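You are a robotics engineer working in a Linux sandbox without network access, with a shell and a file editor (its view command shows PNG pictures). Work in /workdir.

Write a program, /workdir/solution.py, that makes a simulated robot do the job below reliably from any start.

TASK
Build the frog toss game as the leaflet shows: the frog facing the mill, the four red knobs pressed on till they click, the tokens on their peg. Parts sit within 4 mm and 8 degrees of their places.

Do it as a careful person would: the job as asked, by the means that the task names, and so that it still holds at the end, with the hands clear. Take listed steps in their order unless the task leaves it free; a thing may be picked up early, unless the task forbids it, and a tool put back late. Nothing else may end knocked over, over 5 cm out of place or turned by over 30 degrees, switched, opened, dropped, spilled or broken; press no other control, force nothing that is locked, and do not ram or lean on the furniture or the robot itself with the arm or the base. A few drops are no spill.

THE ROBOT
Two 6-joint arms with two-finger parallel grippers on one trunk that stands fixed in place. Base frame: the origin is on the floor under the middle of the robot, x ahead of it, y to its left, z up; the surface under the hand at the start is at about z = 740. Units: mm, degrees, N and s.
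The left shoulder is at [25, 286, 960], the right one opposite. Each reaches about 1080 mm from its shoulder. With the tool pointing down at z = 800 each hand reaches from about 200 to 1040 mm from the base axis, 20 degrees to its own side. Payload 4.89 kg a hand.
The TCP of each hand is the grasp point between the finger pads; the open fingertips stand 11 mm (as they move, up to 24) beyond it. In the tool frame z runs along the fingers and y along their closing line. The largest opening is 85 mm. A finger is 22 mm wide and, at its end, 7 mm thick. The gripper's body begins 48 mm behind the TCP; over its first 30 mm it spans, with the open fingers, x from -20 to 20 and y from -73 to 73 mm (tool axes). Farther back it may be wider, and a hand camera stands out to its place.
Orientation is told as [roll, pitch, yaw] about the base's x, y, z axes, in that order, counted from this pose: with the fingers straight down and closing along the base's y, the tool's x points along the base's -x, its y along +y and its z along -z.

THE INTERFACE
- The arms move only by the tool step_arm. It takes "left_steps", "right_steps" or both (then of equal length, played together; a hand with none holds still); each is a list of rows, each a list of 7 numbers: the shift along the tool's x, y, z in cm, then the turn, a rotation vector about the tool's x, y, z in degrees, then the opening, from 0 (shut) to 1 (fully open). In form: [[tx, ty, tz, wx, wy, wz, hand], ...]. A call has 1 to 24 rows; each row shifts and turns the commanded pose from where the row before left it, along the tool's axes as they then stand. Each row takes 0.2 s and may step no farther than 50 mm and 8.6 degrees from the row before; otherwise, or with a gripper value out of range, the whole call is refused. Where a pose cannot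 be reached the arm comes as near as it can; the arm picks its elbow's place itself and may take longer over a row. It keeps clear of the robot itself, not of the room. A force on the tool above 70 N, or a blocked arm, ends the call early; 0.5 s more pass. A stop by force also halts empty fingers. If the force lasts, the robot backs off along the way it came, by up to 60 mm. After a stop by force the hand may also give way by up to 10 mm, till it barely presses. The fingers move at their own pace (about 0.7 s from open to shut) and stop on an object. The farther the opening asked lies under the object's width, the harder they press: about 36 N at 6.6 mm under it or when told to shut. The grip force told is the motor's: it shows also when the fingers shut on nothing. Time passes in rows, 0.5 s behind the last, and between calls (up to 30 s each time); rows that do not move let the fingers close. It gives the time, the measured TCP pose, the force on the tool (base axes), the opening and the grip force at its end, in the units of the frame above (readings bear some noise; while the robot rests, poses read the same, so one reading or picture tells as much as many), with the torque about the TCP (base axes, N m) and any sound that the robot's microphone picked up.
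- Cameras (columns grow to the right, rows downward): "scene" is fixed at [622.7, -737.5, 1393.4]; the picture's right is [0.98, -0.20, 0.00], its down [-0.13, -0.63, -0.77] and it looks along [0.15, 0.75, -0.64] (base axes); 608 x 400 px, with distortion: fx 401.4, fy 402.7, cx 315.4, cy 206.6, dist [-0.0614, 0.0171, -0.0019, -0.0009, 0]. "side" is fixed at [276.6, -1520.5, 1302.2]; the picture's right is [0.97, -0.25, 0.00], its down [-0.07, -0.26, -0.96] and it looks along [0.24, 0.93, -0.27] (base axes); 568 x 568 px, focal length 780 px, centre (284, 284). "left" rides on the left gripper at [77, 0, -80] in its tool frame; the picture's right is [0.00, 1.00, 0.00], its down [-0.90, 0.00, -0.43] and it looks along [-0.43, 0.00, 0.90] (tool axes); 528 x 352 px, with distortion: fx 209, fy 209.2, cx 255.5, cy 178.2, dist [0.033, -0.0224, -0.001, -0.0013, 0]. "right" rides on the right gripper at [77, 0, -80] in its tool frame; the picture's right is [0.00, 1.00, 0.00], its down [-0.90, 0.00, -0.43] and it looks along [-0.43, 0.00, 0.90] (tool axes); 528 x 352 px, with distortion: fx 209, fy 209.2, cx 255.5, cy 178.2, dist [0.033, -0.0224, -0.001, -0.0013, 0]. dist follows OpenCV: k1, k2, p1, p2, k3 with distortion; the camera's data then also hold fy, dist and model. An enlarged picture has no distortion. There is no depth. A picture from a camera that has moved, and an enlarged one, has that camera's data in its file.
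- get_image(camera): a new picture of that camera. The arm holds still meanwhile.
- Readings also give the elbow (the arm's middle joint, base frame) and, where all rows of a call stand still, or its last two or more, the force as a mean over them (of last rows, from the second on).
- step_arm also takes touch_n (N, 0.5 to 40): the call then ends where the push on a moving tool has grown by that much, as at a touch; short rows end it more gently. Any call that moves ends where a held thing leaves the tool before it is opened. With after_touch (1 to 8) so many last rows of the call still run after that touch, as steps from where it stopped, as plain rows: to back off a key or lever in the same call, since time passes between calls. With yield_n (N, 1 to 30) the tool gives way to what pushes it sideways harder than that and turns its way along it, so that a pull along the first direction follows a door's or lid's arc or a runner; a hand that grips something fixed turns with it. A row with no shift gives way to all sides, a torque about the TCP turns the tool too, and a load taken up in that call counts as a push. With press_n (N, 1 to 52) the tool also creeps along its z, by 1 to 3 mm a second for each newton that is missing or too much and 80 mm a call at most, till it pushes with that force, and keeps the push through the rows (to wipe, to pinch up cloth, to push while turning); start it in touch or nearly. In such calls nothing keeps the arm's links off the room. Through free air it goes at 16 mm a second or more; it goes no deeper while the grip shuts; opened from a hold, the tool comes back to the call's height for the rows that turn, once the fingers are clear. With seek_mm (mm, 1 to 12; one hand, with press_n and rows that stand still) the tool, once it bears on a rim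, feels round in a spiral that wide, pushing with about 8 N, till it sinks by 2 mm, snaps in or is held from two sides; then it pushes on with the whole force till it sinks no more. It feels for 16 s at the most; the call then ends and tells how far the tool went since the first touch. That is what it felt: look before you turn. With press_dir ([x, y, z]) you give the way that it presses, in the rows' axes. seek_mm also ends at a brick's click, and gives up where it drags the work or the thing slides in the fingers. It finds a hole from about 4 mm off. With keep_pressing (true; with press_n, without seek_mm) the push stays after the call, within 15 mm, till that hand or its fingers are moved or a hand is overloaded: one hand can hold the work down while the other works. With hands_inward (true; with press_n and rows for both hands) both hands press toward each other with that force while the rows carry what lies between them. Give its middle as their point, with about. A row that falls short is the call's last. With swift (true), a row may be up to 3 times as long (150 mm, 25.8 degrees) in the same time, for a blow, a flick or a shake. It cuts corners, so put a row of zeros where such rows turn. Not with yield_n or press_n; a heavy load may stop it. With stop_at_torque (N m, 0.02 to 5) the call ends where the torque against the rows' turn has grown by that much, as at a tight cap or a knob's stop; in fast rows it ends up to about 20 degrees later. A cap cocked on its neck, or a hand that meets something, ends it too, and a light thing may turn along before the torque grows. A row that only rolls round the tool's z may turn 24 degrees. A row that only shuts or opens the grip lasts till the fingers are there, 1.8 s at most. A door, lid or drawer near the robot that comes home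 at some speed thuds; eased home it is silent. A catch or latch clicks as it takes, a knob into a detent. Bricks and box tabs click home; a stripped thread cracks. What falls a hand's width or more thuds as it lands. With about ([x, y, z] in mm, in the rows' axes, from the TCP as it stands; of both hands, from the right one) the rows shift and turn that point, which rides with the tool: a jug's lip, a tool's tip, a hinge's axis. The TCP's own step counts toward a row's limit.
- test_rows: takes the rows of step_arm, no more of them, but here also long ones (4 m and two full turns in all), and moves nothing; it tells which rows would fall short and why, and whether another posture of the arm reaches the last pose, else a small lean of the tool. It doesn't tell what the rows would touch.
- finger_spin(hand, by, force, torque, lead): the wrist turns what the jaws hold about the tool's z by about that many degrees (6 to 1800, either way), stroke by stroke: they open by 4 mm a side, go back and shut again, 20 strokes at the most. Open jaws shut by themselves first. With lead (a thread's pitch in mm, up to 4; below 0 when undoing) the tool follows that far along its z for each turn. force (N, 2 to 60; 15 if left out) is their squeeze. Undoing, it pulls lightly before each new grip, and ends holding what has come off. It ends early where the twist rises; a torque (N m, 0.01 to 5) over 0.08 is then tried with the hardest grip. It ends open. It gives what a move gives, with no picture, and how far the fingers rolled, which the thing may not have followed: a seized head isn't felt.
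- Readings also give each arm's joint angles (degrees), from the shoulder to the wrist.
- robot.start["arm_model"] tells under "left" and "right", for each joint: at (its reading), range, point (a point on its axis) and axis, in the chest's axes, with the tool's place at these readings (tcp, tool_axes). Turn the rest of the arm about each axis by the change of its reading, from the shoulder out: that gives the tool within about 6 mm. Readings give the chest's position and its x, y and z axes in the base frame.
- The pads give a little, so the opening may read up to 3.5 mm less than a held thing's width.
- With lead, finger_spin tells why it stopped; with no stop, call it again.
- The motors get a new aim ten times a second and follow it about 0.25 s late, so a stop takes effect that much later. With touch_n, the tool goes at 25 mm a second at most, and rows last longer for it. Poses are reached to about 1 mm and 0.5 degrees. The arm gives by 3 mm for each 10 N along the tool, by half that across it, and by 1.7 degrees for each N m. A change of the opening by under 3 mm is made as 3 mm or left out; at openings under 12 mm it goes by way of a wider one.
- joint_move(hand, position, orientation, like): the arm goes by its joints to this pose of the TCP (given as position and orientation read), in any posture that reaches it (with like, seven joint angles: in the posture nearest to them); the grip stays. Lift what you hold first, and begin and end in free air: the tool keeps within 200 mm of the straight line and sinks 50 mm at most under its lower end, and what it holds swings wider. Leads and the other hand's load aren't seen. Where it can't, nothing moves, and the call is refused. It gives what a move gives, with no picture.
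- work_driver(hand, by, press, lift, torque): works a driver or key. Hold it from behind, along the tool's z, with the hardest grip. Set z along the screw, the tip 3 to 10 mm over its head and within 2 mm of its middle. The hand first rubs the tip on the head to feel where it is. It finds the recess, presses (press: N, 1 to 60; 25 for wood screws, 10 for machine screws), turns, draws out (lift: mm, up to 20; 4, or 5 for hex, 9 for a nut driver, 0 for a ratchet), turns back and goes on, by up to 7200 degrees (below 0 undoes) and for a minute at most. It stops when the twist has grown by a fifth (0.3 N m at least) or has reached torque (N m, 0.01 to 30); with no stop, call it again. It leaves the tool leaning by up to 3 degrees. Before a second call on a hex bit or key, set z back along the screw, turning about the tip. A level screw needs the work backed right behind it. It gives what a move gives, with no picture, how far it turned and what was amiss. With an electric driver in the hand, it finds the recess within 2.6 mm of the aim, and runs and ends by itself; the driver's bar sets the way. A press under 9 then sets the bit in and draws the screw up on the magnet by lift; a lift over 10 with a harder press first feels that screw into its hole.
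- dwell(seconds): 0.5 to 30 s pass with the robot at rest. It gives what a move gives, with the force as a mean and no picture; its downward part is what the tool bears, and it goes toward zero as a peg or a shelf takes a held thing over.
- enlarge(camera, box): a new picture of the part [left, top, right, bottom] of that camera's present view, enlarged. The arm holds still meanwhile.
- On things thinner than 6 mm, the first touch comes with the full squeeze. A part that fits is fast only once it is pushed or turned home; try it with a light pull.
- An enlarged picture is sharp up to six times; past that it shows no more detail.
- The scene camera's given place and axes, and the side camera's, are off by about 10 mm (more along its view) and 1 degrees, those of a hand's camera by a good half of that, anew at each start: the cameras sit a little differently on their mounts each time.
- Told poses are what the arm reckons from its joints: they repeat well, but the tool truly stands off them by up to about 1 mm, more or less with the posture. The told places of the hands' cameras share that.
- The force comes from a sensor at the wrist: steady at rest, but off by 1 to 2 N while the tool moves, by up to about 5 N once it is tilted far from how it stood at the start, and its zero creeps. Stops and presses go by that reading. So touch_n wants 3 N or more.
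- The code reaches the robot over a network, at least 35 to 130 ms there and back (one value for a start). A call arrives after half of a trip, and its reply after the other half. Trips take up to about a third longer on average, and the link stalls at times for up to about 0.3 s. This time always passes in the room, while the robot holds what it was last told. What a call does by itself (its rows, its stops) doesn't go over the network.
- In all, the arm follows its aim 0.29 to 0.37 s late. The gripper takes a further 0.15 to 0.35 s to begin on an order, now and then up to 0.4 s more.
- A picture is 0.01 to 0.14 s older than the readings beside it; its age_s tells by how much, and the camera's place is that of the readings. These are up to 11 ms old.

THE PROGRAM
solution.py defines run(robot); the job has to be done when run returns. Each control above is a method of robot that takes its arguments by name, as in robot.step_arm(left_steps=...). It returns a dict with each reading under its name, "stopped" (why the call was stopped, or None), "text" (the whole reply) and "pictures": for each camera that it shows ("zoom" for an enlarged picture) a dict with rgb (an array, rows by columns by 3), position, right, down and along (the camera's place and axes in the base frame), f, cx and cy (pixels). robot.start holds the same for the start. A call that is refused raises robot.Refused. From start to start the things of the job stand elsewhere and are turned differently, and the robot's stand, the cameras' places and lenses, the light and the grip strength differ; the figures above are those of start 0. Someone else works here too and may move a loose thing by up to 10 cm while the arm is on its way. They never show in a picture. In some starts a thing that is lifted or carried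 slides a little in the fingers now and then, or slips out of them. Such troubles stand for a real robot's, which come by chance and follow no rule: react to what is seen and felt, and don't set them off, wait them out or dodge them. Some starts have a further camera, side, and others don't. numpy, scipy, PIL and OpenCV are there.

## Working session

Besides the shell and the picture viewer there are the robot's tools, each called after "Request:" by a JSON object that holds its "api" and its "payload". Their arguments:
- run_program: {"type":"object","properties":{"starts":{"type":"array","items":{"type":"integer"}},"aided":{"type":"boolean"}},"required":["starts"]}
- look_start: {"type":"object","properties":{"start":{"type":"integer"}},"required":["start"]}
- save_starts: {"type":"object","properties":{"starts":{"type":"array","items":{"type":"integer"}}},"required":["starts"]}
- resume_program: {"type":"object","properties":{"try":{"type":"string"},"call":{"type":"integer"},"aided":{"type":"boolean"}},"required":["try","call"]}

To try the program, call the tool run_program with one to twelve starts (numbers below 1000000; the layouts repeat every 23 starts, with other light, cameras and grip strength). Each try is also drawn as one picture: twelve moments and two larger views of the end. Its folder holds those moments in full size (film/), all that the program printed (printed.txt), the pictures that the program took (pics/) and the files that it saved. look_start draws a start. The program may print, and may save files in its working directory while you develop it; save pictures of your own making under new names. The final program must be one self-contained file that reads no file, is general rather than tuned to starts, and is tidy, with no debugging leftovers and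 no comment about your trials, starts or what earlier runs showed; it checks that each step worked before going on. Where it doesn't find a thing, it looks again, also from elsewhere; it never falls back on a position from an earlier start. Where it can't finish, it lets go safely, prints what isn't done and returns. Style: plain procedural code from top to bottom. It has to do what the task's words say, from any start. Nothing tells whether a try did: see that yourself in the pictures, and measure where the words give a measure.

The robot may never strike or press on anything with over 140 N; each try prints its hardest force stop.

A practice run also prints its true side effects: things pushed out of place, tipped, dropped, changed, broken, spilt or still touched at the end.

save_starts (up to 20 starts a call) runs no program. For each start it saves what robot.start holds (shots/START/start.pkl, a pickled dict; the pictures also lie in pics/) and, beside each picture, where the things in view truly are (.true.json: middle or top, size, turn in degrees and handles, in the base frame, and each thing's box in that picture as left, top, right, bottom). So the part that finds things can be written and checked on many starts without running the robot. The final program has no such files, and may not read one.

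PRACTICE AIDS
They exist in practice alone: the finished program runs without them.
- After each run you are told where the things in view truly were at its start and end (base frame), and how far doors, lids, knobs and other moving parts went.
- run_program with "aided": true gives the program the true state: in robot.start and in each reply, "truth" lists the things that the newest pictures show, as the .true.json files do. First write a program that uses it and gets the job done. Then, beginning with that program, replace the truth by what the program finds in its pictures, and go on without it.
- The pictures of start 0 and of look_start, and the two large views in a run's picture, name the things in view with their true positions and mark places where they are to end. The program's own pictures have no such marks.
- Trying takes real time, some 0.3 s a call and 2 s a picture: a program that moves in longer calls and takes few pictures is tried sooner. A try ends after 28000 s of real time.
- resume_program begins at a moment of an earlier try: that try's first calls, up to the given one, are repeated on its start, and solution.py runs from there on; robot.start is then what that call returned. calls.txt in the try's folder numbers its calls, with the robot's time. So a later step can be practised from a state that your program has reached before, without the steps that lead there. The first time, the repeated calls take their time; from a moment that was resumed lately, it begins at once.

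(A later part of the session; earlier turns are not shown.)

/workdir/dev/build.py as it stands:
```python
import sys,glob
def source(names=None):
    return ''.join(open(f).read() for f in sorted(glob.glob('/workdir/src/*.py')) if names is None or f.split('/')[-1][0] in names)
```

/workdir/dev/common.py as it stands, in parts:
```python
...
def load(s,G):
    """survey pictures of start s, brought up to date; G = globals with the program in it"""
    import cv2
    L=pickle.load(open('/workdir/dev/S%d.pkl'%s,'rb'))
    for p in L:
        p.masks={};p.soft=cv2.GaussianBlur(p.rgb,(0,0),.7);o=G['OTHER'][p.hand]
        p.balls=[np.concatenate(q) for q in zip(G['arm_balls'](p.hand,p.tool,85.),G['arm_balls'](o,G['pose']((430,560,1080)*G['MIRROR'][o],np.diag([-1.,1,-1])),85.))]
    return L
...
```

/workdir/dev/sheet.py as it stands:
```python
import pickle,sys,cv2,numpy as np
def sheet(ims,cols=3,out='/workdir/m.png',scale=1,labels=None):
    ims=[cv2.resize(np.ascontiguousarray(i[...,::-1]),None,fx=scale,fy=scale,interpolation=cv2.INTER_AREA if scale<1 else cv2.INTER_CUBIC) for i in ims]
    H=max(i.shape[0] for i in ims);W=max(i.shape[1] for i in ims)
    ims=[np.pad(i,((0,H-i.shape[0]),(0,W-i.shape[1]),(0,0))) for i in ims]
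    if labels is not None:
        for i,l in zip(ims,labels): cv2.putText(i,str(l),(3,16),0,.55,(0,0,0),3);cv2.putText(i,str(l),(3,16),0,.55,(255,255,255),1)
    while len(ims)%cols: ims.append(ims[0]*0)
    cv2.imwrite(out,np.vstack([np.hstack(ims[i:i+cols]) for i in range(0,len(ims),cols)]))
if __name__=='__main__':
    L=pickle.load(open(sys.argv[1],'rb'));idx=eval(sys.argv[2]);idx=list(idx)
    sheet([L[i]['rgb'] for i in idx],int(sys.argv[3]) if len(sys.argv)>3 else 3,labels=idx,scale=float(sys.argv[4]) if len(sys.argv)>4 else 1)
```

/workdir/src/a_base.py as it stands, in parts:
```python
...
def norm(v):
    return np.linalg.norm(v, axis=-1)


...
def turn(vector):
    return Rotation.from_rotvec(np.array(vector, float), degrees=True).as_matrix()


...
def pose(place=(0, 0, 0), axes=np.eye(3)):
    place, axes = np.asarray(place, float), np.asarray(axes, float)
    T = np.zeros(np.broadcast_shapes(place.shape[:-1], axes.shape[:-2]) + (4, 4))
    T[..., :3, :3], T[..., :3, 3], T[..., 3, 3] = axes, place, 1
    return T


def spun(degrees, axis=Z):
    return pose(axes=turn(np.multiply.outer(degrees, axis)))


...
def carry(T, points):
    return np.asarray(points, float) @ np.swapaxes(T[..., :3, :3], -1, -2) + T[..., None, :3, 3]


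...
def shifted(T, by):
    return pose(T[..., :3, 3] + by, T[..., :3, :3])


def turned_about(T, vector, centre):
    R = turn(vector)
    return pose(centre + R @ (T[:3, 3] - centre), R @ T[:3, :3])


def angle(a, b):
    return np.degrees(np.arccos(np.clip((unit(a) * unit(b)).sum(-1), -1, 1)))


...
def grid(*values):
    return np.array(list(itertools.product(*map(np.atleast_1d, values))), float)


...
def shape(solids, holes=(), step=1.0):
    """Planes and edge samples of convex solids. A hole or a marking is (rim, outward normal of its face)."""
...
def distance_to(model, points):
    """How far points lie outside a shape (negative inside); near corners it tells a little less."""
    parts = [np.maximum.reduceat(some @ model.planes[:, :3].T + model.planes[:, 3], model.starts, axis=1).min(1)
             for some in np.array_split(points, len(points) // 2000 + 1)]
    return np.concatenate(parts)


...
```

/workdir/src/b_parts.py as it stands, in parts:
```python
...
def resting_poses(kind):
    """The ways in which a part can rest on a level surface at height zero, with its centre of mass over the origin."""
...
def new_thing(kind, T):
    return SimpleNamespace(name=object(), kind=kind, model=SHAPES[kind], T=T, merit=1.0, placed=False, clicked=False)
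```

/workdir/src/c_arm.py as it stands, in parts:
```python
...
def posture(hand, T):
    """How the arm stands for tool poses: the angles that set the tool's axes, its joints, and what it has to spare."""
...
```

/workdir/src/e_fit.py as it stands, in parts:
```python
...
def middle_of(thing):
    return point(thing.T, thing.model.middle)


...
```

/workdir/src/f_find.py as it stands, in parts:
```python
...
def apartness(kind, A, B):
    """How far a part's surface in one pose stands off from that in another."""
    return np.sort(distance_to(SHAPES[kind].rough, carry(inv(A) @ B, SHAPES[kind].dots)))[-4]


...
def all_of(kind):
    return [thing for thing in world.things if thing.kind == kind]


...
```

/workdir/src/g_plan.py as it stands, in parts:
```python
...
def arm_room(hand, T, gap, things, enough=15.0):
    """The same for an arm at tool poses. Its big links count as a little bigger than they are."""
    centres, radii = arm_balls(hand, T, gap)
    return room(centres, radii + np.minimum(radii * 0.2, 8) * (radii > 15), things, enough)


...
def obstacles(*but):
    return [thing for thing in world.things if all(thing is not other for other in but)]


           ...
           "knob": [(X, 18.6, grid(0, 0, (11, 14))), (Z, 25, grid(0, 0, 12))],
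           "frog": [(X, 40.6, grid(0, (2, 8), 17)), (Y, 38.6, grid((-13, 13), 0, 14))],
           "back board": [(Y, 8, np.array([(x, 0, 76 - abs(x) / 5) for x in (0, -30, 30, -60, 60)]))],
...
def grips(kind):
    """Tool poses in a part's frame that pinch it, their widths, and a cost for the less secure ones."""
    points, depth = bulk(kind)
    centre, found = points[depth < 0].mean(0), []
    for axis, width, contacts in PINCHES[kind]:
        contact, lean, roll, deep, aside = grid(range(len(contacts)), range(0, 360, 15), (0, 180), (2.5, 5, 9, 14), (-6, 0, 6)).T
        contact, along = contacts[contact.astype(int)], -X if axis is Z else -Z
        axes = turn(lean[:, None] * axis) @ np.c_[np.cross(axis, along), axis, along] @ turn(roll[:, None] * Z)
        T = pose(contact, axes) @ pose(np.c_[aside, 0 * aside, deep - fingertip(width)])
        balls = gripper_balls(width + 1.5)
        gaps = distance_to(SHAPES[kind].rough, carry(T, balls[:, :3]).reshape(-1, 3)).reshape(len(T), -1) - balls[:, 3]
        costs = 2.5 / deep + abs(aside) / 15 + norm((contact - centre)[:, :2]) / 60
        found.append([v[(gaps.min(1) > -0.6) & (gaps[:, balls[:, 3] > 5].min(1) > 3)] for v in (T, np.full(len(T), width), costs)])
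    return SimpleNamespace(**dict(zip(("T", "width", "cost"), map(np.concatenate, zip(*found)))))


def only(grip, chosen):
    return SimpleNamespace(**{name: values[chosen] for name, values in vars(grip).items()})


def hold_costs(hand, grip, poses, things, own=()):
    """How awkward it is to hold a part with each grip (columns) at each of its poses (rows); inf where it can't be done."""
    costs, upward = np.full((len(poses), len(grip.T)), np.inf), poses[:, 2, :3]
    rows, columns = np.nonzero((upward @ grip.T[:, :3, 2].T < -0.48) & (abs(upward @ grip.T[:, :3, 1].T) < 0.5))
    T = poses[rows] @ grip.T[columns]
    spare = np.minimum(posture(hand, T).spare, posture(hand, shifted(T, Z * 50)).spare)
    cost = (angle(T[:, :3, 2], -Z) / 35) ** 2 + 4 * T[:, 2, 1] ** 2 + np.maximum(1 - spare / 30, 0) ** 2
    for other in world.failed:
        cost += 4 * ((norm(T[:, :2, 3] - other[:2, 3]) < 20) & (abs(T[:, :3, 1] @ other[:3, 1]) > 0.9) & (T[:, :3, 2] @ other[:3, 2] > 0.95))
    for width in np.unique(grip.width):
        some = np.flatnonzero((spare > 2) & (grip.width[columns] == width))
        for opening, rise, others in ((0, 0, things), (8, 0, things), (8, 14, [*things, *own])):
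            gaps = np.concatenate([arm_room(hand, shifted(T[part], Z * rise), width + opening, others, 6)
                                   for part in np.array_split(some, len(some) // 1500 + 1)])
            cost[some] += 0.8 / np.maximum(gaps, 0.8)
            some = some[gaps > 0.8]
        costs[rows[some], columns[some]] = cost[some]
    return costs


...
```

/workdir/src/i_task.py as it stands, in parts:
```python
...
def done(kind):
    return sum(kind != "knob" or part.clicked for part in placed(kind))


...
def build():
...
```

View /workdir/m.png

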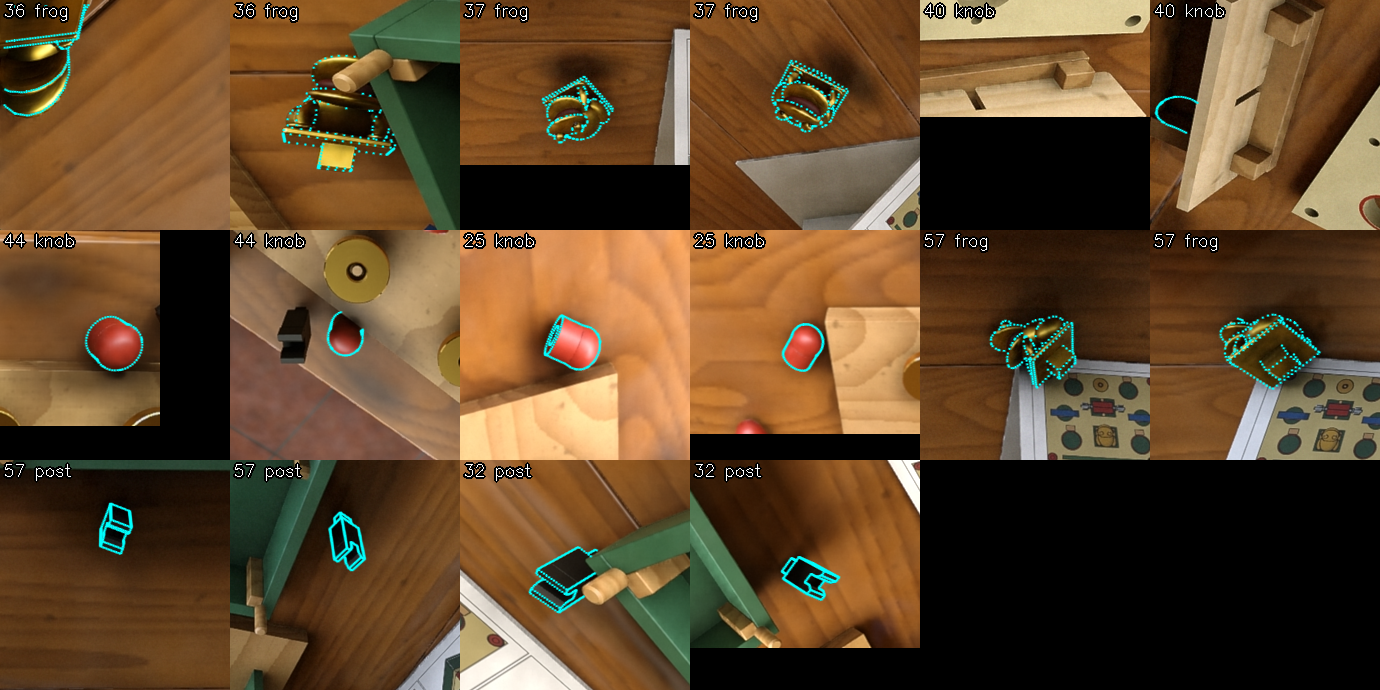

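```bash
cd /workdir; python - <<'E'
def sub(f,a,b):
    s=open(f).read(); assert s.count(a)==1,(f,a); open(f,'w').write(s.replace(a,b))
f='src/g_plan.py'
sub(f,'''           "frog": [(X, 40.6, grid(0, (2, 8), 17)), (Y, 38.6, grid((-13, 13), 0, 14))],''',
'''           "frog": [(X, 40.6, grid(0, (2, 8), 17)), (Y, 38.6, grid((-13, 13), 0, 14)), (X, 30.8, grid(0, -10, 41)),
                    (X, 12, grid(0, 0, 5)), (Y, 16, grid(0, 0, 5))],''')
s=open(f).read()
i=s.index('def hold_costs(')
s=s[:i]+'''def hold_costs(hand, grip, poses, things, own=(), slack=8):
    """How awkward it is to hold a part with each grip (columns) at each of its poses (rows); inf where it can't be done."""
    costs, upward = np.full((len(poses), len(grip.T)), np.inf), poses[:, 2, :3]
    rows, columns = np.nonzero((upward @ grip.T[:, :3, 2].T < -0.48) & (abs(upward @ grip.T[:, :3, 1].T) < 0.6))
    T = poses[rows] @ grip.T[columns]
    spare = np.minimum(posture(hand, T).spare, posture(hand, shifted(T, Z * 50)).spare)
    cost = (angle(T[:, :3, 2], -Z) / 35) ** 2 + 4 * T[:, 2, 1] ** 2 + np.maximum(1 - spare / 30, 0) ** 2
    for other in world.failed:
        cost += 4 * ((norm(T[:, :2, 3] - other[:2, 3]) < 20) & (abs(T[:, :3, 1] @ other[:3, 1]) > 0.9) & (T[:, :3, 2] @ other[:3, 2] > 0.95))
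    needed = 0.8 if slack > 6 else -0.3
    for width in np.unique(grip.width):
        some = np.flatnonzero((spare > 2) & (grip.width[columns] == width))
        for opening, height, others in ((slack, 0, [*things, *own]), (0, 0, things), (slack, 14, [*things, *own])):
            gaps = np.concatenate([arm_room(hand, shifted(T[part], Z * height), min(width + opening, 85), others, 6)
                                   for part in np.array_split(some, len(some) // 1500 + 1)])
            cost[some] += 0.8 / np.maximum(gaps, 0.6)
            some = some[gaps > needed]
        costs[rows[some], columns[some]] = cost[some]
    return costs


PLAIN, TRICKY = [(0, 8)], [(0, 4.5), (-12, 15), (12, 15), (-24, 22), (24, 22)]


def picks(part, things, ways):
    """For each hand the grips that can take a part where it is, with their costs and the part's pose in the shut fingers.

    A way says by how many degrees the shutting fingers may turn the part, and how much wider than it they come down.
    """
    grip, found = grips(part.kind), {}
    sources = [turned_about(part.T, Z * skew, middle_of(part)) @ SYMMETRIES[part.kind] for skew, _ in ways]
    for hand in HANDS:
        costs = np.vstack([hold_costs(hand, grip, poses, things, [part], slack) + abs(skew) / 10 for poses, (skew, slack) in zip(sources, ways)])
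        options = SimpleNamespace(T=grip.T, width=grip.width, cost=grip.cost + costs.min(0), source=np.vstack(sources)[costs.argmin(0)])
        if (costs < np.inf).any():
            found[hand] = only(options, options.cost < np.inf)
    return found


def plan_move(part, options, targets, extra=None):
    """The cheapest of some picks that brings a part to one of some poses: seats, or stopovers with an extra cost each."""
    plans = []
    for hand, grip in options.items():
        costs = 1.5 * hold_costs(hand, grip, targets, obstacles(part)) + grip.cost + (0 if extra is None else extra[:, None])
        if (costs < np.inf).any():
            row, k = np.unravel_index(costs.argmin(), costs.shape)
            plans.append(SimpleNamespace(cost=costs.min(), part=part, hand=hand, source=grip.source[k], target=targets[row],
                                         grip=grip.T[k], width=grip.width[k], seats=extra is None))
    return cheapest(plans)


def cheapest(plans):
    return min(filter(None, plans), key=lambda plan: plan.cost, default=None)


# ---------------------------------------------------------------- where the parts go

SEATS = {"long divider": [pose((0, 0, 8))], "short divider": [pose((0, 0, 8)) @ spun(90)], "deck": pose((0, 0, 50)) @ HALF_TURN,
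         "knob": [pose((x, y, 12)) for x, y in CORNERS], "frog": [pose((0, 40, 18))], "back board": [pose((0, 88, 1))],
         "post": [pose((x, -24, 1)) for x in (-37, 37)], "mill": [pose((0, -24, 37.5))],
         "bridge": [pose((x, -6, 1)) for x in (-80, 80)], "token": [pose((0, -75, z)) for z in (16, 23, 30)]}


def base_of(kind):
    return all_of("cabinet" if kind in ("long divider", "short divider", "deck") else "deck")[0]


def placed(kind):
    return [part for part in all_of(kind) if part.placed]


def loose(*kinds):
    return [part for part in world.things if part.kind in kinds and not part.placed]


def free_seats(kind):
    """The places that wait for parts of a kind. The deck turns its back to the side on which the back board waits."""
    base = base_of(kind)
    if kind == "deck":
        return [min(base.T @ SEATS[kind], key=lambda T: T[1, 1])]
    frame = free_seats("deck")[0] if base.kind == "deck" and not base.placed else base.T
    return [frame @ seat for seat in SEATS[kind] if all(apartness(kind, part.seat, seat) > 3 for part in placed(kind))]


def seat_poses(kind):
    """All poses in which the next part of a kind would sit in a place of its own."""
    return np.vstack([seat @ SYMMETRIES[kind] for seat in free_seats(kind)[:1 if kind == "token" else None]])


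def table_outline():
    """Lines around all that stands on the table: what lies within them is table top."""
    return ConvexHull(np.vstack([carry(thing.T, thing.model.corners)[:, :2] for thing in world.things])).equations


def free_spots(part):
    """The roomiest places on the table for a part: on the right, in the middle and on the left."""
    places = grid(np.arange(500, 900, 10), np.arange(-450, 451, 10), TABLE + 6)
    gaps = [distance_to(thing.model.rough, carry(inv(thing.T), places)) - 15 * (thing.kind == "cabinet") for thing in obstacles(part)]
    gaps = np.min([-(places[:, :2] @ world.table[:, :2].T + world.table[:, 2]).max(1) + 10] + gaps, 0) - part.model.radius
    merit = np.minimum(gaps, 70) - norm(places[:, :2] - (650, 0)) / 25
    best = [np.where(abs(places[:, 1] - y) <= 150, merit, -999).argmax() for y in (-300, 0, 300)]
    return [places[k] - Z * 6 for k in best if gaps[k] > 0]


def stopovers(part):
    """Poses in which a part may be put down to be taken anew, and what it costs to go on from each to a seat."""
    kind, like = part.kind, SYMMETRIES[part.kind]
    rests = np.array([pose(spot) @ spin @ rest for spot in free_spots(part) for rest in resting_poses(kind)
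                      for spin in ANY_TURN[::24 if len(like) > 8 and abs(rest[2, 2]) > 0.99 else 2]]).reshape(-1, 4, 4)
    poses, grip = (rests[:, None] @ like).reshape(-1, 4, 4), only(grips(kind), grips(kind).centred)
    holds = np.hstack([hold_costs(hand, grip, poses, obstacles(part)) for hand in HANDS])
    holds = holds.reshape(len(rests), len(like), holds.shape[1]).min(1)
    seating = 1.5 * np.concatenate([hold_costs(hand, grip, seat_poses(kind), obstacles(part)).min(0) for hand in HANDS])
    costs = np.full(len(rests), 50.0)
    for _ in range(3):
        onward = np.minimum(seating, (1.5 * holds + costs[:, None]).min(0, initial=np.inf)) + np.tile(grip.cost, 2)
        costs = np.minimum(costs, 4 + (holds + onward).min(1))
    return poses, costs.repeat(len(like))


def plan_aside(part):
    """A move that brings a part to a stopover or, failing that, gets a loose neighbour out of the way."""
    neighbours = sorted(loose(*COLOURS), key=lambda other: norm(middle_of(other) - middle_of(part)))[1:4]
    blockers = [other for other in neighbours if norm(middle_of(other) - middle_of(part)) < 110]
    for ways in (PLAIN, TRICKY):
        for mover in [part] + blockers:
            if mover is part or picks(part, obstacles(part, mover), ways):
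                options = picks(mover, obstacles(mover), ways)
                plan = plan_move(mover, options, *stopovers(mover)) if options else None
                if plan:
                    return plan
    return None


def plan_step(kind):
    """The best move for one of the loose parts of a kind: to its place, or where that is too awkward, to a stopover."""
    plans = [plan_move(part, picks(part, obstacles(part), PLAIN), seat_poses(kind)) for part in loose(kind)]
    if all(plan is None or plan.cost > 13 for plan in plans):
        plans.append(next(filter(None, map(plan_aside, loose(kind))), None))
    return cheapest(plans)


def hemmed_in():
    """The small parts that no hand could well take once the game has grown up to their turn."""
    things, parts = world.things, []
    for kind in SEATS:
        coming = [new_thing(kind, T) for T in free_seats(kind)]
        for part in loose(kind) if kind in COLOURS else []:
            parts += [] if picks(part, [thing for thing in things + coming[:4 * (kind == "knob")] if thing is not part], PLAIN) else [part]
        things = [thing for thing in things if thing.kind != kind or thing.placed] + coming
    return parts
'''
s=s.replace('''for v in (T, np.full(len(T), width), costs)])''','''for v in (T, np.full(len(T), width), costs, aside == 0)])''').replace('''("T", "width", "cost"), map''','''("T", "width", "cost", "centred"), map''')
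open(f,'w').write(s)
E
cd dev; cat > p1.py <<'E'
from common import *
import build; exec(build.source('abcdefg'))
def do(p):
    if p.cost>8 or not p.seats: out.append('%s%s%.0f/%.0f:%.0f w%.0f%s'%(p.part.kind[:2],p.hand[0].upper(),angle((p.source@p.grip)[:3,2],-Z),angle((p.target@p.grip)[:3,2],-Z),p.cost,p.width,'' if p.seats else '->(%.0f,%.0f,t%.0f)'%(*p.target[:2,3],angle(p.target[:3,2],Z))))
    p.part.T=p.target
    if p.seats: p.part.placed,p.part.seat=True,inv(base_of(p.part.kind).T)@p.target
for s in eval(sys.argv[1]):
    world.things=[new_thing(*w) for w in pickle.load(open('W%d.pkl'%s,'rb'))];t0=time.time();out=[];world.failed=[];world.table=table_outline()
    for t in hemmed_in():
        p=plan_aside(t)
        do(p) if p else out.append('early-none '+t.kind)
    out.append('|')
    for kind in SEATS:
        for n in range(8):
            if not loose(kind): break
            p=plan_step(kind)
            if p is None: out.append('%s:NONE%s'%(kind,[middle_of(t).round()[:2].tolist() for t in loose(kind)]));break
            do(p)
    print('L%d'%(s%23),'%.0fs'%(time.time()-t0),' '.join(out),flush=True)
E
export OMP_NUM_THREADS=1; python p1.py "(36,37,44,57,45)" > o1.txt 2>&1 &
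python p1.py "(25,31,32,40)" > o2.txt 2>&1; wait; cat o1.txt o2.txt
```

```text
L13 96s | knR8/8:14 w25->(582,38,t88) frL41/20:22 w39->(554,52,t100) frR56/45:13 w39->(580,50,t0) poR45/45:31 w16->(580,50,t180) poL45/45:18 w12->(560,62,t90)
L14 59s | knR5/8:15 w19->(859,-43,t88) knL29/60:9 w19
L21 53s poL1/0:7 w16->(660,-20,t0) |
L11 103s frR33/35:19 w39->(625,68,t100) poL0/0:7 w16->(600,150,t0) | knL6/8:14 w25->(657,431,t88) knL1/8:14 w25->(641,433,t88) knL9/15:16 w19->(652,428,t88) frL56/45:13 w39->(660,450,t0)
L22 87s | knR9/8:15 w25->(655,229,t88) knL29/60:8 w19 knL7/8:16 w25->(668,142,t88) frR0/0:7 w41->(670,130,t0) poR45/45:12 w12->(660,240,t0) brR45/45:12 w58->(650,139,t0)
L2 75s knR7/8:16 w25->(632,58,t88) | poR45/45:12 w16->(640,20,t0) brL15/15:7 w58->(730,400,t0) brR30/30:22 w58->(739,-364,t90) brR45/45:12 w58->(740,-330,t0)
L8 80s | knL3/8:14 w25->(567,81,t88) frL11/49:18 w39->(657,430,t41) frL26/15:8 w39->(560,90,t0) brL15/15:20 w58->(679,422,t90) brL45/45:12 w58->(560,90,t0)
L9 44s poL15/15:9 w12->(660,130,t0) | frog:NONE[[1010.0, -257.0]] baR45/45:8 w8
L17 98s early-none knob | knR25/33:18 w19->(645,-291,t88) knL6/8:17 w25->(695,379,t88) frR14/15:8 w31->(560,150,t0) poR45/45:12 w12->(560,150,t0) brL15/15:20 w58->(651,-246,t90) brR45/45:12 w58->(550,109,t0)
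```

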